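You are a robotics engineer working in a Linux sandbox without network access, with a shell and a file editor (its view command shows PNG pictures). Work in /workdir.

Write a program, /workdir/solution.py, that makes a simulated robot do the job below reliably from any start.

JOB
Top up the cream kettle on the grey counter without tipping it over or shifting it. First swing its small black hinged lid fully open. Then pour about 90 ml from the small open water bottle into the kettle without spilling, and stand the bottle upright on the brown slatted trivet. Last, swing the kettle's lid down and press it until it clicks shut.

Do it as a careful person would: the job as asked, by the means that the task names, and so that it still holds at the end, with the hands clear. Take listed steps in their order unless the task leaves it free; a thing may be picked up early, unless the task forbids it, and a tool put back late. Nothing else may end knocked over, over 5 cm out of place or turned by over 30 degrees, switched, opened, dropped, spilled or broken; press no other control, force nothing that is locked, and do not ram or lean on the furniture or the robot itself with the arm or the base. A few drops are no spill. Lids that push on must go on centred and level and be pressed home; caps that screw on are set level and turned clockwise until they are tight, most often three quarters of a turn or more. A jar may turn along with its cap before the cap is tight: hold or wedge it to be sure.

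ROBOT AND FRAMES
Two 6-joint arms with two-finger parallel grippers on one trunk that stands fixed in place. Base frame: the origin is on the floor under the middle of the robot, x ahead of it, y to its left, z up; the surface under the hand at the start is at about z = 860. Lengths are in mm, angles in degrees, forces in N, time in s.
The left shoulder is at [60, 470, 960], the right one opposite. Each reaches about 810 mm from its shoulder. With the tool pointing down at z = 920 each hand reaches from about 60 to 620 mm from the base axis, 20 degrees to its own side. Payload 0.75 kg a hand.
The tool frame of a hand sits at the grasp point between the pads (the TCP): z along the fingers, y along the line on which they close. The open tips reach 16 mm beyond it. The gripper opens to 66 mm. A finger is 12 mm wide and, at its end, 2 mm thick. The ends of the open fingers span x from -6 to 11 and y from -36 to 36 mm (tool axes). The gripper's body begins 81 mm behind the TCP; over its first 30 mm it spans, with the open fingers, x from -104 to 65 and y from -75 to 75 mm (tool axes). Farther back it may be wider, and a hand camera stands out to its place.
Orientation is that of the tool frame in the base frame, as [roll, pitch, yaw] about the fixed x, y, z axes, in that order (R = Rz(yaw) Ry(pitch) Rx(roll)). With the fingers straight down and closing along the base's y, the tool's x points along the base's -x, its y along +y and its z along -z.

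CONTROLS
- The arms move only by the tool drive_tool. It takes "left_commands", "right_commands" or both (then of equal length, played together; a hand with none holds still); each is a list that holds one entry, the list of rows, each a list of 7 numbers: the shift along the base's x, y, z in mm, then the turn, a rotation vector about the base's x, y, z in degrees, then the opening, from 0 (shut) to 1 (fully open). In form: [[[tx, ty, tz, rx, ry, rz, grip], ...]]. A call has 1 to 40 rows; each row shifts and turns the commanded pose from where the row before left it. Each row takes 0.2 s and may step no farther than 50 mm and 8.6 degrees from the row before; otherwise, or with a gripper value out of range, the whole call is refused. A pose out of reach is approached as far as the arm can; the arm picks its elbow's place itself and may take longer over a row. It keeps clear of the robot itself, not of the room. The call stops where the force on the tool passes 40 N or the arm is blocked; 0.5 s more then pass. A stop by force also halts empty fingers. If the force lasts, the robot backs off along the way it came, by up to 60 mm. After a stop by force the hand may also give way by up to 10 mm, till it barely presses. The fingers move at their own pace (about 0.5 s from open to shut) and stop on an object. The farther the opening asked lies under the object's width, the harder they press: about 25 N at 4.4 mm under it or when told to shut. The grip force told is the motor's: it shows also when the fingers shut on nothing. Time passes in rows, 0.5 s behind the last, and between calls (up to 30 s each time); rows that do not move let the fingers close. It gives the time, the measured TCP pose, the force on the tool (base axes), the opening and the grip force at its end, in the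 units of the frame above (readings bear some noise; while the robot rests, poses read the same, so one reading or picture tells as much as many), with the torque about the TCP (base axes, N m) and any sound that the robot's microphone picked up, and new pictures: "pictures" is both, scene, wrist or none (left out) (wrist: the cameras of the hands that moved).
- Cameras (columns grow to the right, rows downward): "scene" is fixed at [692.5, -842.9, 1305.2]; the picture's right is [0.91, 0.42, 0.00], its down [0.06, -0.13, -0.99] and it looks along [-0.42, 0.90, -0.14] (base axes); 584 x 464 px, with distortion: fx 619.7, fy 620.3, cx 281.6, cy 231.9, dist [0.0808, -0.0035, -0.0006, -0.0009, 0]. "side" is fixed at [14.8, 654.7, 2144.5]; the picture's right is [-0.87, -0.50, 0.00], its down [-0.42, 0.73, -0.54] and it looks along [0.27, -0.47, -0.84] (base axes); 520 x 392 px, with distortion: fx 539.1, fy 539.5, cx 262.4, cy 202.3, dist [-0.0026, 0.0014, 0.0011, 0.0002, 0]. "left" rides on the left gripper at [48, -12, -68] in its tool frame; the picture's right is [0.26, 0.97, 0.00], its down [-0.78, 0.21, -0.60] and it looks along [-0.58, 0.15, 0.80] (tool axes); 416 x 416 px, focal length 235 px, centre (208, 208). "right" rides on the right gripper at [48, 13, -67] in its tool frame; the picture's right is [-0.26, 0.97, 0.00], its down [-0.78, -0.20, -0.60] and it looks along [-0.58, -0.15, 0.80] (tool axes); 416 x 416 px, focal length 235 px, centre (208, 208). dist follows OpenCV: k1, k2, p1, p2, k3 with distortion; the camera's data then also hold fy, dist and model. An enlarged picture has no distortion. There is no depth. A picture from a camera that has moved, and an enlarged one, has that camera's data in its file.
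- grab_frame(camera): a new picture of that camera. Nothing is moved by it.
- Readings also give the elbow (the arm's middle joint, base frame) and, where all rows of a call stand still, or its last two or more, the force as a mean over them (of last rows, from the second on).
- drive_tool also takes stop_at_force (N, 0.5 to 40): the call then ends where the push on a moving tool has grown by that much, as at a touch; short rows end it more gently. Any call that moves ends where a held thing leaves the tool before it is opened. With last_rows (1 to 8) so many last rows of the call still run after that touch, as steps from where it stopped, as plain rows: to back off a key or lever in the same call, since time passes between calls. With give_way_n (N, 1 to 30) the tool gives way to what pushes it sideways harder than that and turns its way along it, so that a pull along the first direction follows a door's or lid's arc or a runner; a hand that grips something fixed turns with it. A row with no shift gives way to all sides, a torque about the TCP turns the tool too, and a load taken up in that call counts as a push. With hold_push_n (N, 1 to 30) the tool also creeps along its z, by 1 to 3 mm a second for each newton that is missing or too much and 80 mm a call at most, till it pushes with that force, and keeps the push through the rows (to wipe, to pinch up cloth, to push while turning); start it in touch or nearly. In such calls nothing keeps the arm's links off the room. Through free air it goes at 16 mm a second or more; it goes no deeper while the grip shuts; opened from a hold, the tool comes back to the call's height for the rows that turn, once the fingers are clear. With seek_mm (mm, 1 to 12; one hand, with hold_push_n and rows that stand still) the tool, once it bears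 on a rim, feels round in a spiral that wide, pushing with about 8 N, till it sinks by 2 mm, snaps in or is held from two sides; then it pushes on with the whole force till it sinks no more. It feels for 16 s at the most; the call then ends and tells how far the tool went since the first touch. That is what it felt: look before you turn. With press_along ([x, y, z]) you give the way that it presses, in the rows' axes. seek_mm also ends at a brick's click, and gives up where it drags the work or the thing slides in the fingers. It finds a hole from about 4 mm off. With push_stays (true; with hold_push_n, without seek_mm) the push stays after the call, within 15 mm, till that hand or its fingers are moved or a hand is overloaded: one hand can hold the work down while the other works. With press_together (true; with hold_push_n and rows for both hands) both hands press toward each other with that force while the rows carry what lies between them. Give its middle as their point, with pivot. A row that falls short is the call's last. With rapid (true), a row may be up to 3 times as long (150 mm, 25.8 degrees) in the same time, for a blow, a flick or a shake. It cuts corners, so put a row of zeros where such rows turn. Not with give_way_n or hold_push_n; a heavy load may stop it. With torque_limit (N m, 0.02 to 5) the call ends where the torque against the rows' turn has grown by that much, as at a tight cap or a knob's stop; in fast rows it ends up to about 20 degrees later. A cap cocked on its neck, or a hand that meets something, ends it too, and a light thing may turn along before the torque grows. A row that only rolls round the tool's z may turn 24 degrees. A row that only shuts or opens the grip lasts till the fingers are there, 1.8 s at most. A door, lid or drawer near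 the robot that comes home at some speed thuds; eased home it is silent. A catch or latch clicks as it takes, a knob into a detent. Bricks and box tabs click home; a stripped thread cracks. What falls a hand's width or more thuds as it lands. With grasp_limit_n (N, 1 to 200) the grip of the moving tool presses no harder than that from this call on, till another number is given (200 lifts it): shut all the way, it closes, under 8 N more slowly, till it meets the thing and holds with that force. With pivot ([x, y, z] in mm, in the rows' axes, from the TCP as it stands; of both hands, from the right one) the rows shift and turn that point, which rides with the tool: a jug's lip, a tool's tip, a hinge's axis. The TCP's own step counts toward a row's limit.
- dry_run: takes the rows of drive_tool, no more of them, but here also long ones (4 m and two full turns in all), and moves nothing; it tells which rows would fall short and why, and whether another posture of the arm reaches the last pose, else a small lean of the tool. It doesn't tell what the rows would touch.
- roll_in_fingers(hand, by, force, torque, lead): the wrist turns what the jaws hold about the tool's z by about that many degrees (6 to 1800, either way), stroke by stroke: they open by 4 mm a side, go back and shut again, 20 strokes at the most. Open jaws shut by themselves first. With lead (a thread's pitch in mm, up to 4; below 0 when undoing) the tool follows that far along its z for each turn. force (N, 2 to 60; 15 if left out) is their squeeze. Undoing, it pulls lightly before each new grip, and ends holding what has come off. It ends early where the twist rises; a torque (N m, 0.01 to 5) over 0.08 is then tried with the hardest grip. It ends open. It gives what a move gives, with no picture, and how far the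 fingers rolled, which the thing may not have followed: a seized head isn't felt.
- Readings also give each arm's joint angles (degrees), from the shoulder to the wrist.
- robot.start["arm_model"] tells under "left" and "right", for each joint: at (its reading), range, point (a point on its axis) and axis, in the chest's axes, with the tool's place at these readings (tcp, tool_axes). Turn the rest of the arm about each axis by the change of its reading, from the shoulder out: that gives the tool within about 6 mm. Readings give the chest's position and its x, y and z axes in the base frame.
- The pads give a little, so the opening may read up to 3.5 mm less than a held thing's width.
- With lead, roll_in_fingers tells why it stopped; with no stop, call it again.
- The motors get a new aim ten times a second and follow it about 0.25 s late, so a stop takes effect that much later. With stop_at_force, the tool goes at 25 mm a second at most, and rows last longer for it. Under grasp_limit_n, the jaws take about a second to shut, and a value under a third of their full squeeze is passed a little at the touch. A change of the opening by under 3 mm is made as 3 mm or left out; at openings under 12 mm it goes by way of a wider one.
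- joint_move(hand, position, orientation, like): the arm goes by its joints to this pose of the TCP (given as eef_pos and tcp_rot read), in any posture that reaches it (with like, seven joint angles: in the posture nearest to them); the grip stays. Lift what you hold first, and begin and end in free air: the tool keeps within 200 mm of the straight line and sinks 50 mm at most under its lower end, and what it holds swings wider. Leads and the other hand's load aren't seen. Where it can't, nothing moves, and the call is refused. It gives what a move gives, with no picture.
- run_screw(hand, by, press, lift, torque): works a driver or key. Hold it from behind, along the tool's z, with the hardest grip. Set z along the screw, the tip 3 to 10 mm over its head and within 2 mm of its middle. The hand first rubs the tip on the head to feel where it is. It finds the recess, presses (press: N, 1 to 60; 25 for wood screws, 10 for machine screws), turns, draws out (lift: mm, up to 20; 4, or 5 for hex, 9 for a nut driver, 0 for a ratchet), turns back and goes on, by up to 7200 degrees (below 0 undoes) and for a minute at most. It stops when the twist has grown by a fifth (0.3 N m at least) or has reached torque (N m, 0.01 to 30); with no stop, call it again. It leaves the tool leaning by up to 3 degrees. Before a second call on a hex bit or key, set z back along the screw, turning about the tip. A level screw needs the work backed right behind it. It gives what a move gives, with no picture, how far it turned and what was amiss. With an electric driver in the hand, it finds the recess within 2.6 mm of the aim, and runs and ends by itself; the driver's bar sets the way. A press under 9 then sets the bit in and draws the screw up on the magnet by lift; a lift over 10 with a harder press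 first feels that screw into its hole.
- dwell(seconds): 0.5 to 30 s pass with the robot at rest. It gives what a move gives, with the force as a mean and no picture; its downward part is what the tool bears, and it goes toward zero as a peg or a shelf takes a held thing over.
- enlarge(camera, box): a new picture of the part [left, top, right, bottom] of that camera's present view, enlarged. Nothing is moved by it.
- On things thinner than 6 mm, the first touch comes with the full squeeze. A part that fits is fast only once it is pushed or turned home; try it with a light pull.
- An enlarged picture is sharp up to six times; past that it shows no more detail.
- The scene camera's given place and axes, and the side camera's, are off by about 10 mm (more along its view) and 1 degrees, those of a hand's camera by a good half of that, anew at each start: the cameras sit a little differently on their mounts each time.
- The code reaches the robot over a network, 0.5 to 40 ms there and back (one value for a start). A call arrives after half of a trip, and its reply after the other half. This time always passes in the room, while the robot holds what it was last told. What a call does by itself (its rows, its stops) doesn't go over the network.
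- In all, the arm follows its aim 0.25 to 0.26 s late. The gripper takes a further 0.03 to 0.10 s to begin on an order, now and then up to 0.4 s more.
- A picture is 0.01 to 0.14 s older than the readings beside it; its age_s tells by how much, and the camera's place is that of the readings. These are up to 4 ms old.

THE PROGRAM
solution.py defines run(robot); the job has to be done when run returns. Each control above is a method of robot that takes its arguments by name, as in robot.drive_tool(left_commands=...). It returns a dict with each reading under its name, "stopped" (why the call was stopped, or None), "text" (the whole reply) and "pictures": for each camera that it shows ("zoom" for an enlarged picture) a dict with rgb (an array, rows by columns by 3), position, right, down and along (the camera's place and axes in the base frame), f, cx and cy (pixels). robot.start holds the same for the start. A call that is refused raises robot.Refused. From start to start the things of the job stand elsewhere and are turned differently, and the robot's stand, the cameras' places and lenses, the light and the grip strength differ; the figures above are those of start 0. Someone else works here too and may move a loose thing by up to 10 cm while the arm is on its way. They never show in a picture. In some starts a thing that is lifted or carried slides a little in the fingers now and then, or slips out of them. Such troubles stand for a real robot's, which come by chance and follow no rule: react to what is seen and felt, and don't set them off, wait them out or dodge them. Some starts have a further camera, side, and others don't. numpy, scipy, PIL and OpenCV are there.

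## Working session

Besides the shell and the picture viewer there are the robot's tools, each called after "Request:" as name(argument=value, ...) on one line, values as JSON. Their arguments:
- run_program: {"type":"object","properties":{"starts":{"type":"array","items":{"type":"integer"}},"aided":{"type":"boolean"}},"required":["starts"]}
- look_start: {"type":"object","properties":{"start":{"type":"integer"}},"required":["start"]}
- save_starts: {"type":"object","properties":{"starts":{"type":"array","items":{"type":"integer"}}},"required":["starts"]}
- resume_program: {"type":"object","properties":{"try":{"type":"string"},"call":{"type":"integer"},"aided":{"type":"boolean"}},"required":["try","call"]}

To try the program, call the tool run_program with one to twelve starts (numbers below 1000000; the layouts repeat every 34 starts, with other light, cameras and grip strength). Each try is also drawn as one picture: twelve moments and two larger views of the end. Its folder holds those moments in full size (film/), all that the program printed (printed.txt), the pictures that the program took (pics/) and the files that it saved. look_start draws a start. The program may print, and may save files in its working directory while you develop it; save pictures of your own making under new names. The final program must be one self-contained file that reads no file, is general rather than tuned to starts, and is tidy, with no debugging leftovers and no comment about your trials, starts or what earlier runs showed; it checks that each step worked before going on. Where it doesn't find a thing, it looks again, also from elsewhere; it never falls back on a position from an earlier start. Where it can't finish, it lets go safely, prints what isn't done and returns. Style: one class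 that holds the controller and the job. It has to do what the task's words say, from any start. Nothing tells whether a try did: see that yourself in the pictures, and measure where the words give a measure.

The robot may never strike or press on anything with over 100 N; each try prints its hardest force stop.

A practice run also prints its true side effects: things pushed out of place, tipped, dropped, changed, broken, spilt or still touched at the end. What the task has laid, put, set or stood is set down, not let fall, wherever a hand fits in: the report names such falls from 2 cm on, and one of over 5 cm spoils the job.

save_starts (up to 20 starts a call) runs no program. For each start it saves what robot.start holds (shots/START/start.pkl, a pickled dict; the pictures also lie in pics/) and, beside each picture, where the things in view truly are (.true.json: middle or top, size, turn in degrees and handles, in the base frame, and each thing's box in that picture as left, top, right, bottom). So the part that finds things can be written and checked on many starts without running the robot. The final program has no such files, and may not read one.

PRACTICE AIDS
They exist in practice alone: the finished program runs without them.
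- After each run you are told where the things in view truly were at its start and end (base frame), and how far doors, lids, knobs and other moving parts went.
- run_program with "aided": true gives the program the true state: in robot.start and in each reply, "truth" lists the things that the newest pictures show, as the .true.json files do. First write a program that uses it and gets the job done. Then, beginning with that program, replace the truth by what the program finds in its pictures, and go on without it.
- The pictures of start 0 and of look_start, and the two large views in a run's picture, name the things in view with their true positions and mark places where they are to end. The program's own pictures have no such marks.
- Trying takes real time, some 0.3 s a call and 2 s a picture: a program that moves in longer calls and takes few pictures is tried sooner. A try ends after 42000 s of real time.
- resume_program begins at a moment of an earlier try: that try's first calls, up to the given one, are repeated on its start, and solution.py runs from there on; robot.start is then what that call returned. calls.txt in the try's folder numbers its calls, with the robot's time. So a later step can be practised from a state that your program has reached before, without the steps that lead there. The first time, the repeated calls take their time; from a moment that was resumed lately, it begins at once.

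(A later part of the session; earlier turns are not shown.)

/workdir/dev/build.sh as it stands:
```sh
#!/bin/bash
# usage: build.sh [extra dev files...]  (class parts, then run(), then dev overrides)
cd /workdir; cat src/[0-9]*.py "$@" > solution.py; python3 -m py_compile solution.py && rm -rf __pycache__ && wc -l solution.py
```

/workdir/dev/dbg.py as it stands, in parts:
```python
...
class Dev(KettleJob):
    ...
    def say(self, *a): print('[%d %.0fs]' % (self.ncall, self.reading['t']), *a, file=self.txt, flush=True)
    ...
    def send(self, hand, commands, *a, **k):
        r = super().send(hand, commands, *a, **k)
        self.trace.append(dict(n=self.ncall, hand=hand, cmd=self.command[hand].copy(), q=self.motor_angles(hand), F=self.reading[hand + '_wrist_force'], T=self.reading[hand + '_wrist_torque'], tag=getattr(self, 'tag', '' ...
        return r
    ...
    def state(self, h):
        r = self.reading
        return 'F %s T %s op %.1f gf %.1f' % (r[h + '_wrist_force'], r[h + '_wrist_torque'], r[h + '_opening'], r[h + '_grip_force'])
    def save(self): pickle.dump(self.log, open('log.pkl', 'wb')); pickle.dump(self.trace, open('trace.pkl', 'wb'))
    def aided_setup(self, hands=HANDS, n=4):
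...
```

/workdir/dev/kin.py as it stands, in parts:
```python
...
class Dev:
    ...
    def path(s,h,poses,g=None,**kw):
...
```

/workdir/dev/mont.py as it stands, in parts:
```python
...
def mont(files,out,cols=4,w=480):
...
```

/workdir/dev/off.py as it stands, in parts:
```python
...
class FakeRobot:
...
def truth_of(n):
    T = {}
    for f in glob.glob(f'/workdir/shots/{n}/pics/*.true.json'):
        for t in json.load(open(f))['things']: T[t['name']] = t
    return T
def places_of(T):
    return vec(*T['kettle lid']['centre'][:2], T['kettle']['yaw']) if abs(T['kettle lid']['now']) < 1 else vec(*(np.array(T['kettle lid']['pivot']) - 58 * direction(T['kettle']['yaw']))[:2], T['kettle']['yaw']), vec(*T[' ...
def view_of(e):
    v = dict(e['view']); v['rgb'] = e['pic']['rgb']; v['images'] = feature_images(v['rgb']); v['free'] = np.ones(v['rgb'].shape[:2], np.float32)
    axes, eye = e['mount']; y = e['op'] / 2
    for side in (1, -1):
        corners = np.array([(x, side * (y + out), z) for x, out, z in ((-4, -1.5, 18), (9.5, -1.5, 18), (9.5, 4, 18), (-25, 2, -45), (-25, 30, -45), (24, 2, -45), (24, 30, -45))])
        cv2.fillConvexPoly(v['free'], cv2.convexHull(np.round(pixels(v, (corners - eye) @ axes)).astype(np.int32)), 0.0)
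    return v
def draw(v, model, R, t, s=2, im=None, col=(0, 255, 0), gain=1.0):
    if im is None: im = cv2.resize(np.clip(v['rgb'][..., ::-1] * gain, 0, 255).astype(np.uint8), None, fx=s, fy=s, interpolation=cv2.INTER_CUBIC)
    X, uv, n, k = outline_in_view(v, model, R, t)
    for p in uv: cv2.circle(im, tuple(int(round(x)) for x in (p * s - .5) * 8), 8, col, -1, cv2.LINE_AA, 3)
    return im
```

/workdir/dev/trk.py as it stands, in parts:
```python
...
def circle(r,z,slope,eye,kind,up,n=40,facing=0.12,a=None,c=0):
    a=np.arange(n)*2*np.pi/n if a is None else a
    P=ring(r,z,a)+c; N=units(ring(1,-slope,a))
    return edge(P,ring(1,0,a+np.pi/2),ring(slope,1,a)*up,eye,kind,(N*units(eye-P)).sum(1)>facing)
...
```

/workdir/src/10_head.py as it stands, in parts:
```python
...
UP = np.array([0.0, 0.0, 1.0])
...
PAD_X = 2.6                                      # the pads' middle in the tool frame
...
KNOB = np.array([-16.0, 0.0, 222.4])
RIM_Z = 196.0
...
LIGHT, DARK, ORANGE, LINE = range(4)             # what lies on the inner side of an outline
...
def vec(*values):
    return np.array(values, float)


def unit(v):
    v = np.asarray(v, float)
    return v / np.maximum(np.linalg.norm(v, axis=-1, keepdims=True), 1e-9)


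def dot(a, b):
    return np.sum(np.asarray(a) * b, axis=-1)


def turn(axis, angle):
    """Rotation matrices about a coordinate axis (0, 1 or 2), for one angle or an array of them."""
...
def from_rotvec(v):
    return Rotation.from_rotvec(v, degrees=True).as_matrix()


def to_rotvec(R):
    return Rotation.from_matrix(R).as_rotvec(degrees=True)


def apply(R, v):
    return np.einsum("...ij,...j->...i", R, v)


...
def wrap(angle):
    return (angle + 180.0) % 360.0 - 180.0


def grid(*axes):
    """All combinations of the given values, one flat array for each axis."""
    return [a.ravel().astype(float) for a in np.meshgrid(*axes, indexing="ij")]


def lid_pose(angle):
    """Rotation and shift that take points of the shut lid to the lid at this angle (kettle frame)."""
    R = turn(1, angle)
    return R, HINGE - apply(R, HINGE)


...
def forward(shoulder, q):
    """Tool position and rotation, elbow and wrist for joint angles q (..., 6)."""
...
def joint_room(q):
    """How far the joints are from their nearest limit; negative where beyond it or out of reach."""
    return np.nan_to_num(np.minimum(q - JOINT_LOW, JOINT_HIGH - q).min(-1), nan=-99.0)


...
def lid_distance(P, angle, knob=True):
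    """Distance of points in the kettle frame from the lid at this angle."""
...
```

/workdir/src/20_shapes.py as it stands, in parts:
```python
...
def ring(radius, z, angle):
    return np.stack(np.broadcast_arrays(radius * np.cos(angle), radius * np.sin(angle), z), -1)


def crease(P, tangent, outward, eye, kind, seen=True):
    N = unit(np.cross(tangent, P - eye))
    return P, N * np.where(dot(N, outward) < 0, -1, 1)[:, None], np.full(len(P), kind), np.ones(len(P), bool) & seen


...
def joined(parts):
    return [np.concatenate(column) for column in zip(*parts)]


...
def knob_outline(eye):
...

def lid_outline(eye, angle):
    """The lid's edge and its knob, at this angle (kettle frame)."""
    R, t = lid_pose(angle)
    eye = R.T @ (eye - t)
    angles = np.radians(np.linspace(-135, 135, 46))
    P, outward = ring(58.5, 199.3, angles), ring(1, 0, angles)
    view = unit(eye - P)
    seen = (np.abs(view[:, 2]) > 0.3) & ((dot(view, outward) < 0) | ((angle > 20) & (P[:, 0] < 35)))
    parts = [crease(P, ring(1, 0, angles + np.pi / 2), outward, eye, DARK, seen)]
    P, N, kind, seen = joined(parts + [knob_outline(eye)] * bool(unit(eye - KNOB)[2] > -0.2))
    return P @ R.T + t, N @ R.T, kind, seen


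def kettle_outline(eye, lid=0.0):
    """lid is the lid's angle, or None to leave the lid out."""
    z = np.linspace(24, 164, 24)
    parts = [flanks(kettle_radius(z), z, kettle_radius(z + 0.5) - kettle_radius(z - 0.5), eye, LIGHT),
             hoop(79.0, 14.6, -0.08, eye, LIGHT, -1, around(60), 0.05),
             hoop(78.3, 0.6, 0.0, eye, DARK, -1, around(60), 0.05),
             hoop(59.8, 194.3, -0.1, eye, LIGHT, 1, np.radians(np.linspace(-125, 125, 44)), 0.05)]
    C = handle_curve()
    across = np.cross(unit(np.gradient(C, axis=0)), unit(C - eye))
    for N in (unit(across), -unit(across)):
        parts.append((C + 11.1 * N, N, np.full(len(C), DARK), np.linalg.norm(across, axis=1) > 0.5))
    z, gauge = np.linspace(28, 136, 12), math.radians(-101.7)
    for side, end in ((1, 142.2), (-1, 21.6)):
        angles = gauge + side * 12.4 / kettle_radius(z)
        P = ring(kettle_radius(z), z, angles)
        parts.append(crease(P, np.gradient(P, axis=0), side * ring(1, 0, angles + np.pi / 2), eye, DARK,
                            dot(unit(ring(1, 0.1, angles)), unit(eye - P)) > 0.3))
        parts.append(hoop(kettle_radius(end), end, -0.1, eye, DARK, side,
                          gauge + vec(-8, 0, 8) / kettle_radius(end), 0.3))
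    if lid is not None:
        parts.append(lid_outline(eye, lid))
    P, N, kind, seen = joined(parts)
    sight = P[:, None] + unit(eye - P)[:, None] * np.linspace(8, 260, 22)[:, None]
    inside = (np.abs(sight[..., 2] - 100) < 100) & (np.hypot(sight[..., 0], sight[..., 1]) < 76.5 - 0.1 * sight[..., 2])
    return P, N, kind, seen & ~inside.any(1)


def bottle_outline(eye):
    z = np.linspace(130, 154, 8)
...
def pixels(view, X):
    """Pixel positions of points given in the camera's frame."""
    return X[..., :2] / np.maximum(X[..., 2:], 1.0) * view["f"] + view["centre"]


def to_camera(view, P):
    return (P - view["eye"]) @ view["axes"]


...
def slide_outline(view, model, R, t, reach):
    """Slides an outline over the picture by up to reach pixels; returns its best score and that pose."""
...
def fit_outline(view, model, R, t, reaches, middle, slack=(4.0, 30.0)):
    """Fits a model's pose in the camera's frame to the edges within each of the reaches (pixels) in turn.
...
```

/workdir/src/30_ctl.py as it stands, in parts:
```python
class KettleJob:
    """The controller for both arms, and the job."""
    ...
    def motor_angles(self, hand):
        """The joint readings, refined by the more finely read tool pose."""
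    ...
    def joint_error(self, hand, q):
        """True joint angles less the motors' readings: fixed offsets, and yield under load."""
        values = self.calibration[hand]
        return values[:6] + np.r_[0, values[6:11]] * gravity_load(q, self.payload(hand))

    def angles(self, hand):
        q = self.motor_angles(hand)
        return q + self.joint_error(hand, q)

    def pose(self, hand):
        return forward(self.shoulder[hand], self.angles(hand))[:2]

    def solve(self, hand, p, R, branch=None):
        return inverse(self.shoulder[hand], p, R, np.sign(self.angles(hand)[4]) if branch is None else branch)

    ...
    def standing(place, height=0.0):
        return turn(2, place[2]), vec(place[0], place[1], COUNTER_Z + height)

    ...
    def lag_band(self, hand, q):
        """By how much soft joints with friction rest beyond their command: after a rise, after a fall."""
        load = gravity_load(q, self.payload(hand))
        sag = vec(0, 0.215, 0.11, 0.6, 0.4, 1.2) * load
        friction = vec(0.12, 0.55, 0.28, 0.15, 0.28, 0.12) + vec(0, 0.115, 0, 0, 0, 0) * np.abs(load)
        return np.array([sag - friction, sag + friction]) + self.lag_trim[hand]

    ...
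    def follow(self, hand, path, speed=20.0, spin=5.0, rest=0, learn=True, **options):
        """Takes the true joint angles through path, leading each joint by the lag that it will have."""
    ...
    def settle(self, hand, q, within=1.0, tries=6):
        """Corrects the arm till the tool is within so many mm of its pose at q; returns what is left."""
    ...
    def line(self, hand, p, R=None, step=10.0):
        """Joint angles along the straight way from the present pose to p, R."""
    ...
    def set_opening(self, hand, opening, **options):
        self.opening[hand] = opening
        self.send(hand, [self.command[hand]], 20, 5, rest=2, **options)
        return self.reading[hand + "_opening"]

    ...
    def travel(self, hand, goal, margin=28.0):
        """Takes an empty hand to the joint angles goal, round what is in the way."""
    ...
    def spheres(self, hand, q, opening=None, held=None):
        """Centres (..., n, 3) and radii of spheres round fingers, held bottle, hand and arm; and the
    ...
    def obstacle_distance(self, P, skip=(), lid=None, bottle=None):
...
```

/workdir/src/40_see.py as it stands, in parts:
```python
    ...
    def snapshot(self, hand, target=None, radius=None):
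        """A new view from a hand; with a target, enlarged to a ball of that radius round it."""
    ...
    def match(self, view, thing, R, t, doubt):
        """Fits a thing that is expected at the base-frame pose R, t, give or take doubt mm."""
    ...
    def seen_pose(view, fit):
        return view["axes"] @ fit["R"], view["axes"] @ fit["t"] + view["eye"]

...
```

View /workdir/start0/pics/000_scene.png

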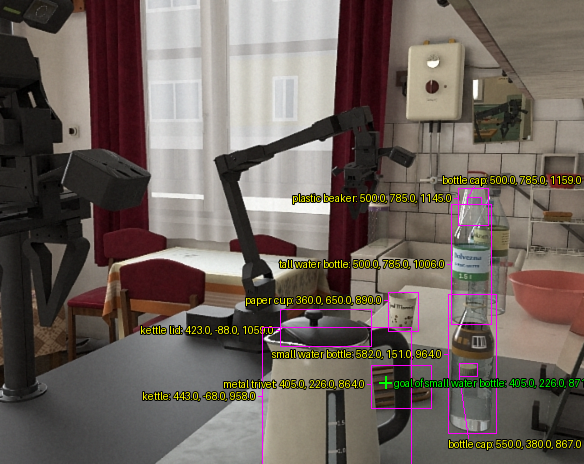

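```bash
cd /workdir; cat > dev/x3.py <<'EOF'
COMP = vec(1.33, 0.215, 0.25, 5.7, 1.55, 5.7)
def jac(d, h):
    q = d.motor_angles(h); P, R = forward(d.shoulder[h], q + np.vstack([np.zeros(6), .01 * np.eye(6)]))[:2]
    return np.c_[(P[1:] - P[0]) / 1000, np.radians(to_rotvec(R[1:] @ R[0].T))] / math.radians(.01)
def lever_grip(az):
    R = turn(1, 6.0) @ turn(2, az) @ turn(1, 180 - 71.3) @ turn(2, 180.)
    depth = 26 if abs(wrap(az)) < 110 else 16
    k, side = grid(np.arange(0, 66, 3), (1, -1))
    edge = np.c_[-2.27 - 0.339 * k, side * (11.4 + 0.088 * k), 16.66 - k]
    hold = vec(PAD_X, 0, 16.66 - depth)
    for _ in range(3):
        P = KNOB + (edge - hold) @ R.T
        gap = P[:, 2] - 209 + 8 * (np.hypot(P[:, 0], P[:, 1]) / 58) ** 2
        hold[0] += gap.min() / R[2, 0]
    return R, hold, P[gap.argmin(), 0] - KNOB[0]
def plan(d, hands):
    Rk, tk = d.standing(d.kettle); knob = Rk @ KNOB + tk; out = []
    for h in hands:
        for az in range(-180, 180, 5):
            R, hold, lever = lever_grip(az)
            Rs = Rk @ turn(1, vec(0, 0, 0, 10 if abs(az) > 110 else 16)) @ R
            ps = knob - apply(Rs, hold) + vec(35, 15, 0, 4)[:, None] * UP
            for br in (1, -1):
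                q = d.solve(h, ps, Rs, br)
                if joint_room(q).min() < 3 or np.abs(np.diff(q, axis=0)).max() > 45 or np.abs(q[:, 4]).min() < 12: continue
                c, r, n = d.spheres(h, q, 40)
                gap = (d.obstacle_distance(c[:, n:]) - r[n:]).min()
                if gap < 6: continue
                cost = -min(lever, 35) * 1.0 + 0.15 * np.abs(q[2, 4]) + 0.5 * max(0, 80 - q[2, 2]) + 30 * min(abs(np.sin(np.radians(az))), 1) ** 2 - min(gap, 15) - 0.5 * min(joint_room(q).min(), 15)
                out.append((cost, h, az, br, lever, gap, q[2]))
    return sorted(out, key=lambda x: x[0])
def run(robot):
    d = Dev(robot)
    try:
        d.aided_setup(('right',), 3)
        cost, h, az, br, lever, gap, q = plan(d, ['right'])[0]; d.say('plan', az, br, lever, gap, q)
        Rk, tk = d.standing(d.kettle); knob = Rk @ KNOB + tk
        R, hold, _ = lever_grip(az); R = Rk @ R; p = knob - R @ hold
        pre = d.solve(h, p + 35 * UP, R, br); d.say(d.travel(h, pre, 10), d.settle(h, pre, 2))
        v = d.snapshot(h); f = d.match(v, 'kettle', Rk, tk, 10); delta = 0
        if f:
            Rs, ts = d.seen_pose(v, f); delta = Rs @ KNOB + ts - knob; d.say('near', f['quality'], f['support'], delta)
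        K0 = np.array(d.T['kettle']['centre'])
        def truth():
            d.snapshot(h); return 'lid %.1f k %s tilt %.1f' % (d.T['kettle lid']['now'], (np.array(d.T['kettle']['centre']) - K0) @ Rk, d.T['kettle']['tilt'])
        d.set_opening(h, 40); p = p + delta; path = d.line(h, p + 7 * UP, R); d.follow(h, path, speed=8); d.settle(h, path[-1], 1.5)
        for z in (4, 1, -2, -5):
            d.follow(h, d.solve(h, p + z * UP, R), learn=False); d.say('down', z, (d.pose(h)[0] - p) @ Rk, (d.command[h] - d.motor_angles(h))[3:], d.state(h))
        d.say(truth()); d.set_opening(h, 0); d.say(d.state(h), truth())
        p0, R0 = d.pose(h); k0 = p0 + R0 @ hold; d.tag = 'lever'; before = d.angles(h)
        for k in range(1, 15):
            p1, R1 = d.pose(h); k1 = p1 + R1 @ hold
            Rn = from_rotvec(Rk[:, 1] * 1.2 * k) @ R0; q = d.solve(h, np.r_[k0[:2], k1[2]] - Rn @ hold, Rn)
            rate = d.solve(h, k0 - from_rotvec(Rk[:, 1]) @ R0 @ hold, from_rotvec(Rk[:, 1]) @ R0) - before
            band = d.lag_band(h, q); lag = band.mean(0) - np.clip(rate / 0.1, -1, 1) * (band[1] - band[0]) / 2
            w = np.r_[Rk @ vec(-min(0.4 * k, 1.5), 0, np.interp(k, (4, 14), (-2, 3))), Rk[:, 1] * min(0.15 * k, 0.6)]
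            d.send(h, [q - d.joint_error(h, q) - lag + COMP * (jac(d, h) @ w)], 20, 5)
            p1, R1 = d.pose(h); k1 = p1 + R1 @ hold
            d.say(k, (k1 - k0) @ Rk, to_rotvec(R1 @ R0.T) @ Rk, d.reading[h + '_opening'], truth())
            if k1[2] - k0[2] > 5 or d.T['kettle']['tilt'] > 2: break
        d.set_opening(h, 40); d.say(truth())
    finally: d.save()
EOF
cat > /tmp/p3.py <<'EOF'
exec(open('/workdir/dev/off.py').read()); exec(open('/workdir/dev/x3.py').read())
for az in range(0,181,20): R,hold,l=lever_grip(az); print(az,hold,round(l,1), end=' | ')
print()
for n in range(34):
    d=KettleJob(FakeRobot(n)); d.kettle,d.bottle,d.trivet=places_of(truth_of(n))
    o=plan(d,['right']); print(n,len(o),*['%.0f %s az %d br %d lever %.0f gap %.0f %s'%(x[:6]+(x[6].round(),)) for x in o[:1]])
EOF
python3 /tmp/p3.py; dev/build.sh dev/dbg.py dev/x3.py
```

```text
0 [ 0.96  0.   -9.34] 22.3 | 20 [ 0.46  0.   -9.34] 24.9 | 40 [ 0.6   0.   -9.34] 24.2 | 60 [ 1.26  0.   -9.34] 17.6 | 80 [ 1.69  0.   -9.34] 12.2 | 100 [ 1.54  0.   -9.34] 13.9 | 120 [4.38 0.   0.66] 22.0 | 140 [3.64 0.   0.66] 32.2 | 160 [3.39 0.   0.66] 39.1 | 180 [3.99 0.   0.66] 36.2 | 
0 56 -42 right az 15 br 1 lever 25 gap 35 [ 39.   1. 109.  72.  22. 101.]
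1 26 -21 right az -130 br 1 lever 28 gap 12 [17. 20. 87. 83. 58. 74.]
2 41 -25 right az -40 br 1 lever 24 gap 23 [-1. 22. 80. 70. 60. 86.]
3 8 -3 right az 130 br 1 lever 28 gap 12 [ 34.  42.  51. -75.  84. -84.]
4 28 -14 right az -115 br 1 lever 19 gap 16 [ 18.   4. 109. 109.  20.  58.]
5 54 -40 right az 0 br 1 lever 22 gap 32 [ 36.   2. 107. -73.  29. -96.]
6 26 -28 right az 130 br 1 lever 28 gap 12 [ 33.  11. 101. 114.  17.  66.]
7 55 -37 right az -15 br 1 lever 25 gap 35 [ 24.  -8. 118.  74.  52.  81.]
8 40 -42 right az -10 br 1 lever 24 gap 33 [ 41.  18.  84.  56.  24. 116.]
9 42 -30 right az 20 br 1 lever 25 gap 37 [ 56.  20.  82. -65.  91. -74.]
10 48 -36 right az -15 br 1 lever 25 gap 35 [19. 20. 82. 68. 64. 87.]
11 54 -41 right az -5 br 1 lever 23 gap 33 [ 41.  -4. 114. -75.  28. -94.]
12 20 -27 right az -130 br 1 lever 28 gap 12 [37. 19. 89. 94. 24. 74.]
13 33 -24 right az -130 br 1 lever 28 gap 12 [ 28.   0. 116.  96.  43.  63.]
14 27 -23 right az -130 br -1 lever 28 gap 12 [  29.   13.   98.  -90.  -45. -110.]
15 22 -5 right az 105 br -1 lever 15 gap 14 [ 55.  16.  92.  91. -23. 103.]
16 18 -27 right az -130 br 1 lever 28 gap 12 [29. 22. 84. 92. 20. 77.]
17 42 -32 right az 30 br 1 lever 25 gap 40 [ 62.  22.  78. -67.  45. -96.]
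18 34 -32 right az -30 br 1 lever 25 gap 40 [ 31.  26.  73.  57.  30. 112.]
19 34 -26 right az -130 br -1 lever 28 gap 12 [ 53.  -8. 125.  68. -27. 116.]
20 42 -42 right az -5 br 1 lever 23 gap 33 [  35.   17.   87.  -58.   23. -115.]
21 12 -15 right az 130 br 1 lever 28 gap 12 [ 36.  30.  72. -78.  73. -77.]
22 26 -24 right az 125 br 1 lever 25 gap 18 [  56.   10.  102. -109.   19.  -60.]
23 10 -21 right az -130 br 1 lever 28 gap 12 [37. 30. 71. 80. 34. 87.]
24 28 -20 right az 120 br 1 lever 22 gap 19 [  55.    6.  108. -122.   14.  -48.]
25 49 -36 right az -15 br 1 lever 25 gap 26 [ 7. 18. 84. 69. 58. 89.]
26 14 -17 right az 130 br -1 lever 28 gap 12 [ 59.  31.  69. 101. -55.  97.]
27 18 -25 right az -125 br 1 lever 25 gap 18 [21. 22. 85. 93. 15. 78.]
28 16 -26 right az 130 br 1 lever 28 gap 12 [ 56.  23.  83. -89.  25. -79.]
29 36 -21 right az -40 br 1 lever 24 gap 29 [10. 29. 68. 65. 50. 97.]
30 52 -42 right az 10 br 1 lever 24 gap 33 [ 33.   1. 108. -72.  25. -97.]
31 42 -31 right az -15 br 1 lever 25 gap 35 [15. 11. 95. 64. 91. 70.]
32 55 -42 right az -5 br 1 lever 23 gap 33 [  58.    6.  101.  -67.   22. -105.]
33 40 -42 right az -15 br 1 lever 25 gap 35 [ 37.  20.  82.  52.  22. 120.]
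980 solution.py
```

Request:
run_program(starts=[0,90], aided=true)

```text
start 0: the program ran to its end; ended at 26 s after 33 calls; force stops 0; side effects: kettle lid is still touched; picture: runs/016_start0/film.png
truly, at the start (base frame, mm): kettle lid middle [423.0, -88.0, 1059.0], turned to -0.0 degrees (shut 0.0, open 82.0); small water bottle middle [582.0, 151.0, 964.0], turned 112.0 degrees; kettle middle [443.0, -68.0, 958.0], turned 46.0 degrees; metal trivet middle [405.0, 226.0, 864.0], turned -137.0 degrees; paper cup middle [360.0, 650.0, 890.0], turned 0.0 degrees; coffee cup middle [526.0, -510.0, 888.0], turned -110.0 degrees; coffee pot middle [489.0, -672.0, 918.0], turned -110.0 degrees; bottle cap middle [500.0, 785.0, 1159.0], turned -10.0 degrees; plastic beaker middle [500.0, 785.0, 1145.0], turned 5.0 degrees; bottle cap middle [550.0, 380.0, 867.0], turned 0.0 degrees; right hot plate heat dial middle [603.0, -565.0, 903.0], turned to 210.0 degrees (shut 210.0, open 0.0); tall water bottle middle [500.0, 785.0, 1006.0], turned -10.0 degrees; left hot plate heat dial middle [603.0, -335.0, 903.0], turned to 210.0 degrees (shut 210.0, open 0.0)
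truly, at the end (base frame, mm): kettle lid middle [423.0, -90.0, 1062.0], turned to 2.8 degrees (shut 0.0, open 82.0); small water bottle middle [582.0, 151.0, 964.0], turned 112.0 degrees; kettle middle [441.0, -70.0, 958.0], turned 48.0 degrees; metal trivet middle [405.0, 226.0, 864.0], turned -137.0 degrees; kettle switch middle [528.0, -117.0, 882.0], turned to 0.0 degrees (shut 0.0, open 14.0); paper cup middle [360.0, 650.0, 890.0], turned 0.0 degrees; left hot plate heat dial middle [603.0, -335.0, 903.0], turned to 210.0 degrees (shut 210.0, open 0.0); bottle cap middle [500.0, 785.0, 1159.0], turned -10.0 degrees; plastic beaker middle [500.0, 785.0, 1145.0], turned 5.0 degrees; bottle cap middle [550.0, 380.0, 867.0], turned 0.0 degrees; tall water bottle middle [500.0, 785.0, 1006.0], turned -10.0 degrees; kettle base middle [766.0, -96.0, 871.0], turned 60.0 degrees; tea tin middle [775.0, 100.0, 921.0], turned -90.0 degrees
truly, parts that move: kettle lid turns from 0 (shut) to 82 (open) degrees: -0 at the start, -0 to 4 on the way, 2.8 at the end; right hot plate heat dial turns from 210 (shut) to 0 (open) degrees: 210 at the start, 210 to 210 on the way, 210 at the end; left hot plate heat dial turns from 210 (shut) to 0 (open) degrees: 210 at the start, 210 to 210 on the way, 210 at the end; kettle switch turns from 0 (shut) to 14 (open) degrees: -0 at the start, -0 to -0 on the way, 0 at the end

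start 90: the program ran to its end; ended at 32 s after 49 calls; force stops 0; side effects: none; picture: runs/016_start90/film.png
truly, at the start (base frame, mm): kettle lid middle [435.0, -45.0, 1059.0], turned to -0.0 degrees (shut 0.0, open 82.0); small water bottle middle [364.0, 156.0, 964.0], turned 170.0 degrees; kettle middle [435.0, -73.0, 958.0], turned -89.0 degrees; metal trivet middle [308.0, 282.0, 864.0], turned 178.0 degrees; paper cup middle [360.0, 650.0, 890.0], turned 0.0 degrees; coffee cup middle [526.0, -510.0, 888.0], turned -110.0 degrees; coffee pot middle [489.0, -672.0, 918.0], turned -110.0 degrees; bottle cap middle [500.0, 785.0, 1159.0], turned -10.0 degrees; plastic beaker middle [500.0, 785.0, 1145.0], turned 5.0 degrees; bottle cap middle [550.0, 380.0, 867.0], turned 0.0 degrees; right hot plate heat dial middle [603.0, -565.0, 903.0], turned to 210.0 degrees (shut 210.0, open 0.0); tall water bottle middle [500.0, 785.0, 1006.0], turned -10.0 degrees; left hot plate heat dial middle [603.0, -335.0, 903.0], turned to 210.0 degrees (shut 210.0, open 0.0)
truly, at the end (base frame, mm): kettle lid middle [435.0, -45.0, 1059.0], turned to -0.0 degrees (shut 0.0, open 82.0); small water bottle middle [364.0, 156.0, 964.0], turned 170.0 degrees; kettle middle [435.0, -73.0, 958.0], turned -89.0 degrees; metal trivet middle [308.0, 282.0, 864.0], turned 178.0 degrees; kettle switch middle [339.0, -100.0, 882.0], turned to 0.0 degrees (shut 0.0, open 14.0); paper cup middle [360.0, 650.0, 890.0], turned 0.0 degrees; tea tin lid middle [775.0, 100.0, 979.0], turned -90.0 degrees; bottle cap middle [500.0, 785.0, 1159.0], turned -10.0 degrees; plastic beaker middle [500.0, 785.0, 1145.0], turned 5.0 degrees; bottle cap middle [550.0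, 380.0, 867.0], turned 0.0 degrees; tea tin middle [775.0, 100.0, 921.0], turned -90.0 degrees; left hot plate heat dial middle [603.0, -335.0, 903.0], turned to 210.0 degrees (shut 210.0, open 0.0); kettle base middle [766.0, -96.0, 871.0], turned 60.0 degrees; tall water bottle middle [500.0, 785.0, 1006.0], turned -10.0 degrees; standing mirror middle [746.0, 273.0, 1084.0], turned -92.0 degrees
truly, parts that move: kettle lid turns from 0 (shut) to 82 (open) degrees: -0 at the start, -0 to -0 on the way, -0 at the end; right hot plate heat dial turns from 210 (shut) to 0 (open) degrees: 210 at the start, 210 to 210 on the way, 210 at the end; left hot plate heat dial turns from 210 (shut) to 0 (open) degrees: 210 at the start, 210 to 210 on the way, 210 at the end; kettle switch turns from 0 (shut) to 14 (open) degrees: -0 at the start, -0 to -0 on the way, 0 at the end
```

```bash
cd /workdir; for s in 0 90; do sed -n '/plan/,$p' runs/016_start$s/dev.txt | cut -c1-170; done
```

```text
[6 6s] plan 15 1 24.581534297739395 34.78722979275456 [ 39.55   0.83 108.29  71.46  21.36 101.86]
[11 12s] True 1.5466270413156282
[17 18s] down 4 [0.21 0.08 7.73] [ 0.32 -0.47 -0.24] F [6.7, 4.0, 6.1] T [-0.1, 0.16, 0.39] op 40.0 gf 0.1
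[18 19s] down 1 [0.85 0.27 1.92] [ 0.11 -0.22  0.05] F [3.9, -0.4, 5.6] T [0.02, 0.22, 0.39] op 40.0 gf 0.0
[19 20s] down -2 [ 1.04  1.26 -1.87] [ 0.41 -0.09 -0.32] F [1.7, 1.5, 6.1] T [-0.08, 0.16, 0.33] op 40.0 gf 0.2
[20 20s] down -5 [ 0.99 -0.32 -4.03] [ 0.56  0.28 -0.15] F [1.9, 2.1, 6.8] T [-0.11, -0.18, -0.08] op 40.0 gf 0.3
[21 20s] lid -0.0 k [0. 0. 0.] tilt 0.0
[23 22s] F [0.0, 3.5, 5.9] T [0.01, -0.52, -0.46] op 16.8 gf 25.4 lid -0.0 k [-0.72 -0.69  0.  ] tilt 0.0
[25 23s] 1 [-0.18  0.08  0.41] [-0.6   0.85  0.26] 16.6 lid 0.1 k [-0.72 -0.69  0.  ] tilt 0.0
[27 23s] 2 [-0.34  0.28  1.17] [-0.94  1.97  0.34] 16.6 lid 0.7 k [-1.41  0.03  0.  ] tilt 0.0
[29 24s] 3 [-0.01  0.02  3.57] [-0.78  3.16  0.11] 16.6 lid 2.6 k [-1.41  0.03  0.  ] tilt 0.0
[31 25s] 4 [-0.85  0.56  5.53] [-0.82  4.59  0.54] 16.6 lid 4.0 k [-3.52  0.78  0.  ] tilt 0.0
[33 26s] lid 2.8 k [-2.83  0.06  0.  ] tilt 1.0
[6 6s] plan 130 1 28.06092834176831 12.19116247893282 [  54.45   13.12   98.14 -110.89   16.23  -59.48]
[11 10s] True 1.3156097044971047
[21 19s] down 4 [ 1.32 -0.47 16.92] [ 0.5  -0.36 -1.65] F [5.7, 3.7, 13.0] T [0.05, 0.67, 0.36] op 40.0 gf 0.0
[22 20s] down 1 [ 1.31 -0.6  16.85] [ 0.44 -0.16 -1.82] F [7.5, 7.2, 15.0] T [0.04, 0.75, 0.21] op 40.0 gf 0.1
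[23 21s] down -2 [ 2.12 -0.4  16.7 ] [-0.63 -0.3  -0.96] F [4.0, -1.2, 14.4] T [0.03, 0.87, 0.29] op 40.2 gf 0.9
[24 22s] down -5 [ 1.83 -0.35 16.55] [ 0.99 -0.49 -2.13] F [-1.1, -2.1, 15.6] T [0.04, 0.57, 0.13] op 39.8 gf 0.1
[25 22s] lid -0.0 k [0. 0. 0.] tilt 0.0
[27 23s] F [-5.9, 1.8, 14.6] T [-0.01, 0.46, -0.24] op 0.0 gf 25.8 lid -0.0 k [0. 0. 0.] tilt 0.0
[29 24s] 1 [ 0.42 -0.02 -0.39] [-0.61  1.93 -0.3 ] 0.0 lid -0.0 k [0. 0. 0.] tilt 0.0
[31 25s] 2 [ 0.02 -0.77 -0.77] [-1.51  3.54 -0.25] 0.0 lid -0.0 k [0. 0. 0.] tilt 0.0
[33 26s] 3 [ 0.8  -0.79 -1.23] [-2.14  5.59 -0.79] 0.0 lid -0.0 k [0. 0. 0.] tilt 0.0
[35 26s] 4 [ 0.5  -1.79 -1.41] [-2.79  7.32 -0.72] 0.0 lid -0.0 k [0. 0. 0.] tilt 0.0
[37 27s] 5 [-0.85 -1.91 -1.16] [-2.73  8.3  -0.49] 0.0 lid -0.0 k [0. 0. 0.] tilt 0.0
[39 28s] 6 [-1.14 -2.86 -0.97] [-2.4   9.78 -0.57] 0.0 lid -0.0 k [0. 0. 0.] tilt 0.0
[41 28s] 7 [-0.81 -3.54 -0.8 ] [-2.05 10.67 -0.56] 0.0 lid -0.0 k [0. 0. 0.] tilt 0.0
[43 29s] 8 [-2.49 -4.99  0.63] [-2.05 11.94 -0.03] 0.0 lid -0.0 k [0. 0. 0.] tilt 0.0
[45 30s] 9 [-1.76 -4.83  2.26] [-1.76 13.35 -0.14] 0.0 lid -0.0 k [0. 0. 0.] tilt 0.0
[47 31s] 10 [-1.59 -4.54  6.19] [-1.36 14.61 -0.15] 0.0 lid -0.0 k [0. 0. 0.] tilt 0.0
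[49 32s] lid -0.0 k [0. 0. 0.] tilt 0.0
```

```bash
cd /workdir; ls runs/016_start90/film runs/016_start90/pics | head -60; cat dev/mont.py
```

```text
runs/016_start90/film:
00_0s.png
01_6s.png
02_6s.png
03_12s.png
04_12s.png
05_17s.png
06_17s.png
07_22s.png
08_22s.png
09_27s.png
10_27s.png
11_32s.png

runs/016_start90/pics:
000_left.json
000_left.png
000_right.json
000_right.png
000_scene.json
000_scene.png
000_side.json
000_side.png
002_right.json
002_right.png
004_right.json
004_right.png
007_right.json
007_right.png
013_right.json
013_right.png
029_right.json
029_right.png
031_right.json
031_right.png
033_right.json
033_right.png
035_right.json
035_right.png
037_right.json
037_right.png
039_right.json
039_right.png
042_right.json
042_right.png
044_right.json
044_right.png
046_right.json
046_right.png
048_right.json
048_right.png
050_right.json
050_right.png
052_right.json
052_right.png
054_right.json
054_right.png
import sys,cv2,numpy as np
def mont(files,out,cols=4,w=480):
    ims=[]
    for f in files:
        im=cv2.imread(f) if isinstance(f,str) else f
        if im is None: im=np.zeros((100,100,3),np.uint8)
        h=int(im.shape[0]*w/im.shape[1]); im=cv2.resize(im,(w,h),interpolation=cv2.INTER_AREA if w<im.shape[1] else cv2.INTER_CUBIC)
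        if isinstance(f,str): cv2.putText(im,f[-34:],(3,12),0,0.4,(0,255,255),1)
        ims.append(im)
    H=max(i.shape[0] for i in ims)
    ims=[np.pad(i,((0,H-i.shape[0]),(0,0),(0,0))) for i in ims]
    while len(ims)%cols: ims.append(np.zeros_like(ims[0]))
    cv2.imwrite(out,np.vstack([np.hstack(ims[i:i+cols]) for i in range(0,len(ims),cols)]))
if __name__=='__main__':
    mont(sys.argv[4:],sys.argv[1],int(sys.argv[2]),int(sys.argv[3]))
```

```bash
cd /workdir; python3 dev/mont.py /tmp/m.png 3 400 runs/016_start90/film/07_22s.png runs/016_start90/pics/013_right.png runs/016_start90/pics/029_right.png runs/016_start0/film/09_*.png runs/016_start0/pics/01[2-4]_right.png $(ls runs/016_start0/pics/*_right.png | tail -2 | head -1)
```

```text
(no output)
```

View /tmp/m.png

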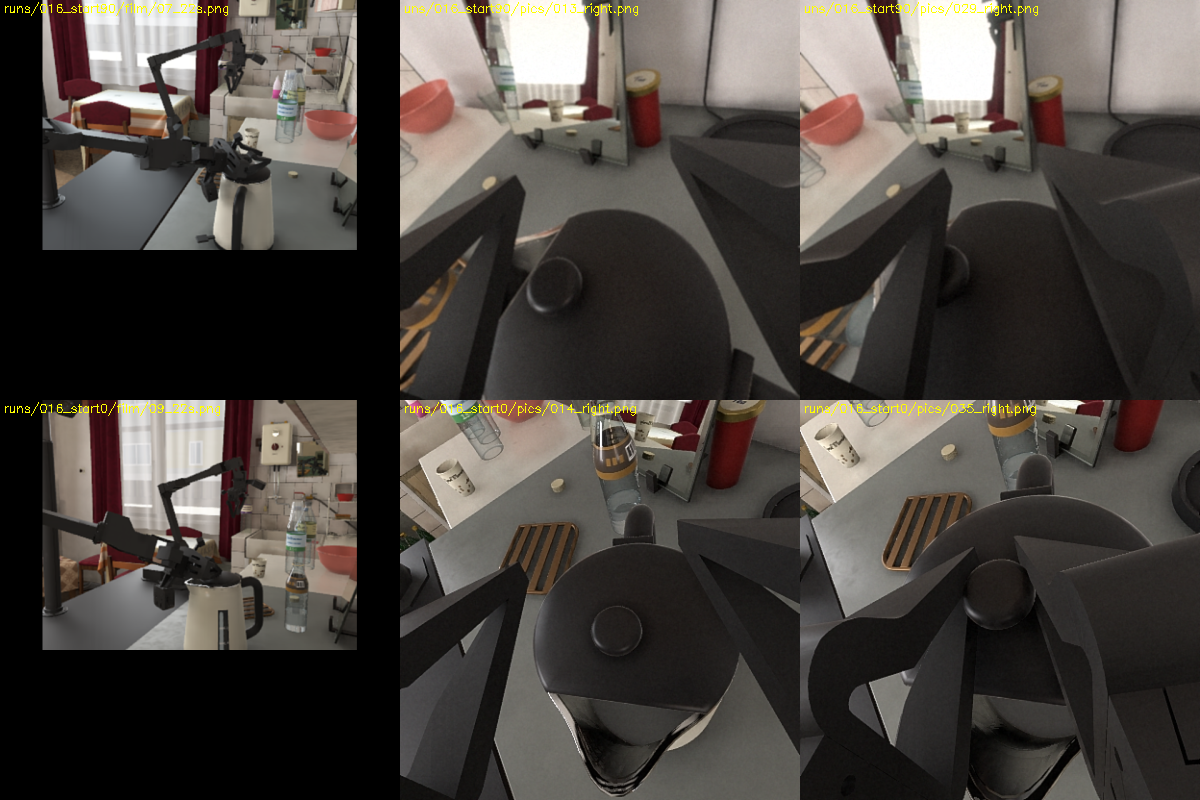

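```bash
cd /workdir; python3 -c "
import cv2,numpy as np
a=cv2.imread('runs/016_start90/film/08_22s.png');b=cv2.imread('runs/016_start0/film/09_22s.png');print(a.shape)
def c(a,x0,y0,x1,y1):
    h,w=a.shape[:2];s=w/400
    im=a[int(y0*s):int(y1*s),int(x0*s):int(x1*s)].astype(float)
    return cv2.resize((255*(im/255)**0.6).astype(np.uint8),(600,480),interpolation=cv2.INTER_CUBIC)
cv2.imwrite('/tmp/m.png',np.hstack([c(a,165,125,290,225),c(b,135,125,260,225)]))
"
```

```text
(400, 640, 3)
```

View /tmp/m.png

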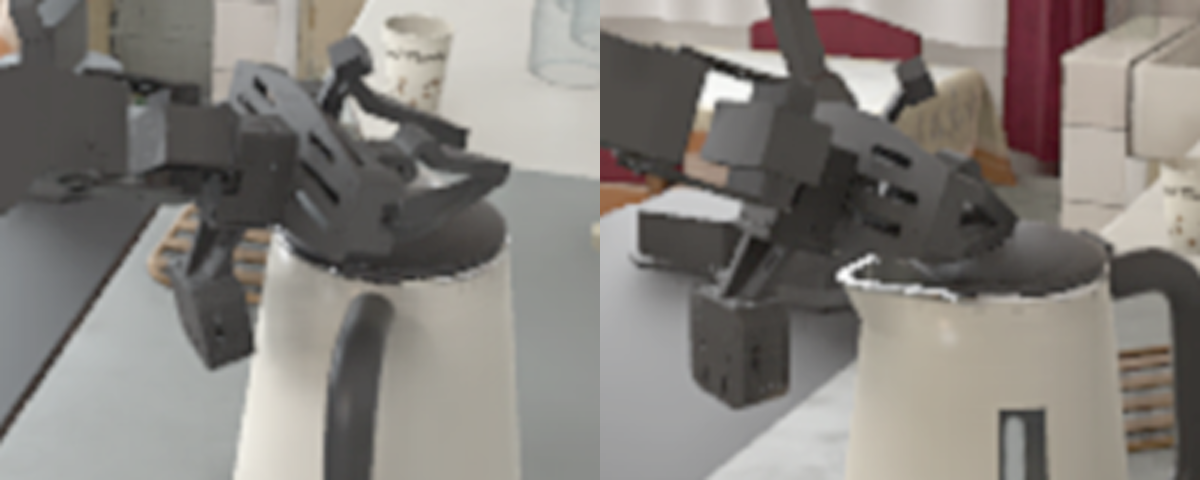

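```bash
cd /workdir; cat > /tmp/c1.py <<'EOF'
exec(open('/workdir/dev/off.py').read()); sys.path.insert(0,'dev'); from mont import mont
ims=[]
for run,idx in (('016_start90',3),('016_start90',4),('016_start0',3)):
    L=pickle.load(open(f'runs/{run}/log.pkl','rb')); L=[e for e in L if e['n']>0]; e=L[idx]; v=view_of(e)
    Rk,tk=KettleJob.standing(e['kettle']); R,t=v['axes'].T@Rk,to_camera(v,tk)
    print(e['kettle'],places_of(e['T'])[0])
    im=draw(v,kettle_outline,R,t,gain=1.6)
    for P in [KNOB]+[vec(-44,y,203) for y in (-36,0,36)]+[vec(66,y,205) for y in (-17,17)]:
        cv2.circle(im,tuple((pixels(v,R@P+t)*2).astype(int)),4,(0,0,255),-1)
    ims.append(im)
mont(ims,'/tmp/m.png',3,520)
EOF
python3 /tmp/c1.py
```

```text
[447.28 -33.74 -92.59] [435. -45. -89.]
[447.28 -33.74 -92.59] [435. -45. -89.]
[421.3  -84.04  46.22] [423. -88.  46.]
```

View /tmp/m.png

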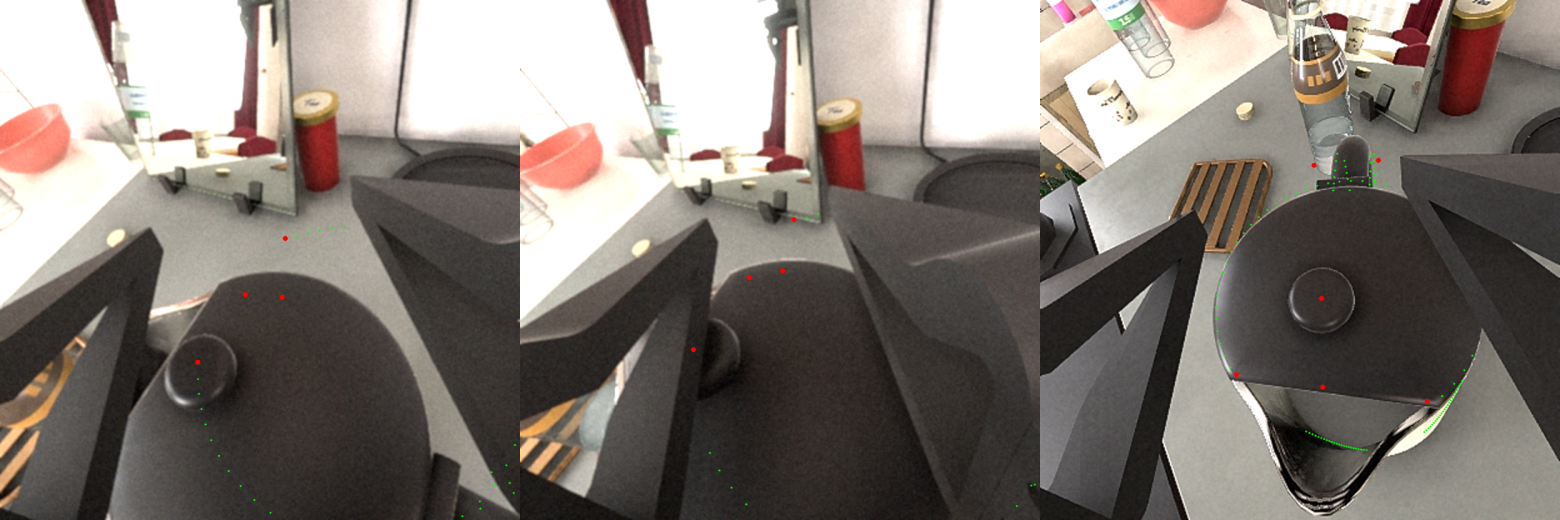

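```bash
cd /workdir; python3 - <<'EOF'
import re
s=open('src/20_shapes.py').read()
a=s.index('def lid_outline'); b=s.index('def kettle_outline')
s=s[:a]+'''def lid_outline(eye, angle):
    """The lid's edge and its knob, at this angle (kettle frame)."""
    R, t = lid_pose(angle)
    eye = R.T @ (eye - t)
    angles = np.radians(np.linspace(-137, 137, 70 if np.linalg.norm(eye - KNOB) < 200 else 46))
    P, outward = ring(58.5, 199.3, angles), ring(1, 0, angles)
    view = unit(eye - P)
    seen = (np.abs(view[:, 2]) > 0.3) & ((dot(view, outward) < 0.25 * view[:, 2]) | ((angle > 20) & (P[:, 0] < 35)))
    parts = [crease(P, ring(1, 0, angles + np.pi / 2), outward, eye, DARK, seen & (P[:, 0] < 55))]
    P = np.linspace((-44.5, -32, 200), (-44.5, 32, 200), 10)
    parts.append(crease(P, vec(0, 1, 0), vec(-1, 0, 0), eye, DARK, np.abs(unit(eye - P)[:, 2]) > 0.5))
    P, N, kind, seen = joined(parts + [knob_outline(eye)] * bool(unit(eye - KNOB)[2] > -0.2))
    return P @ R.T + t, N @ R.T, kind, seen


'''+s[b:]
s=s.replace('''    inside = (np.abs(sight[..., 2] - 100) < 100) & (np.hypot(sight[..., 0], sight[..., 1]) < 76.5 - 0.1 * sight[..., 2])
''','''    inside = (np.abs(sight[..., 2] - 100) < 100) & (np.hypot(sight[..., 0], sight[..., 1]) < 76.5 - 0.1 * sight[..., 2])
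    inside |= (np.linalg.norm(sight - (-58, 0, 178), axis=-1) < 24) & (P[:, 2:] < 170)
    if lid is not None:
        inside |= (lid_distance(sight, lid, knob=False) < 1) & (P[:, 2:] < RIM_Z)
''')
open('src/20_shapes.py','w').write(s)
EOF
cat > /tmp/c1.py <<'EOF'
exec(open('/workdir/dev/off.py').read()); sys.path.insert(0,'dev'); from mont import mont
ims=[]
for run,idx in (('016_start90',3),('016_start0',3),('015_start90',-2),('015_start22',-2),('015_start56',-2),('013_start3',3)):
    L=pickle.load(open(f'runs/{run}/log.pkl','rb')); e=L[1+idx] if idx>0 else L[idx]; v=view_of(e)
    Rk,tk=KettleJob.standing(e['kettle']); R0,t0=v['axes'].T@Rk,to_camera(v,tk)
    mid=199*UP; scale=v['f']/(R0@mid+t0)[2]; best=None
    for k in (0.8,1,1.25):
        c=R0@mid+t0; sc,R,t=slide_outline(v,kettle_outline,R0,t0+(k-1)*c,30*scale)
        f=fit_outline(v,kettle_outline,R,t,(14,10,7,4,3,3,2,2),mid,(1.5,20))
        if f: print('  ',k,'%.2f q %.2f n %.0f'%(sc,f['quality'],f['support']),v['axes']@(f['R']@KNOB+f['t']-R0@KNOB-t0),to_rotvec(v['axes']@f['R']@Rk.T),end='')
        if f and (best is None or f['support']>best['support']): best=f
    print(run); ims.append(draw(v,kettle_outline,best['R'],best['t'],gain=1.5))
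mont(ims,'/tmp/m.png',3,400)
EOF
python3 /tmp/c1.py
```

```text
   0.8 0.33 q 0.43 n 17 [-31.17  11.56  15.11] [ 4.73 12.85  8.99]   1 0.38 q 0.73 n 32 [-26.07  15.3    1.32] [ 5.81 10.22  4.94]   1.25 0.16 q 0.30 n 21 [-17.35  20.16 -15.89] [8.07 9.29 1.52]016_start90
   0.8 0.32 q 0.20 n 11 [ 4.44 -6.41 25.19] [ 2.93 -4.99 -2.21]   1 0.71 q 0.64 n 55 [-0.7  -0.02 -1.56] [-1.07  1.37  0.4 ]   1.25 0.30 q 0.41 n 38 [-1.49  2.5  -9.22] [ 1.63 -1.61 -0.05]016_start0
   0.8 0.57 q 0.32 n 13 [-15.78 -17.92  10.01] [-2.25  0.96 -2.65]   1 0.56 q 0.56 n 31 [-0.92 -0.12  1.75] [ 0.25 -0.47  0.41]   1.25 0.47 q 0.20 n 14 [ 9.31 20.84 -3.31] [ 4.5  -0.78  4.82]015_start90
   0.8 0.54 q 0.27 n 10 [-35.41  -7.77  24.62] [ 5.46  0.74 10.58]   1 0.68 q 0.69 n 38 [0.51 4.07 4.65] [ 0.8  -0.79  1.45]   1.25 0.45 q 0.23 n 15 [10.59 17.84 -2.04] [ 3.66 -2.02  2.91]015_start22
   0.8 0.50 q 0.20 n 10 [ -9.26 -19.87  10.09] [-2.19  0.73 -4.2 ]   1 0.51 q 0.55 n 37 [0.89 2.62 2.96] [ 1.24 -0.96  1.4 ]   1.25 0.36 q 0.27 n 23 [14.09 18.29 -3.37] [ 2.33 -1.41  1.5 ]015_start56
   0.8 0.28 q 0.20 n 40 [-59.95 -48.84  16.55] [-0.19 -0.49 -1.78]   1 0.84 q 0.78 n 159 [-2.95 -1.31 -1.72] [-0.53  0.25  0.22]   1.25 0.39 q 0.32 n 65 [ 66.69  51.53 -26.75] [0.29 1.77 0.56]013_start3
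```

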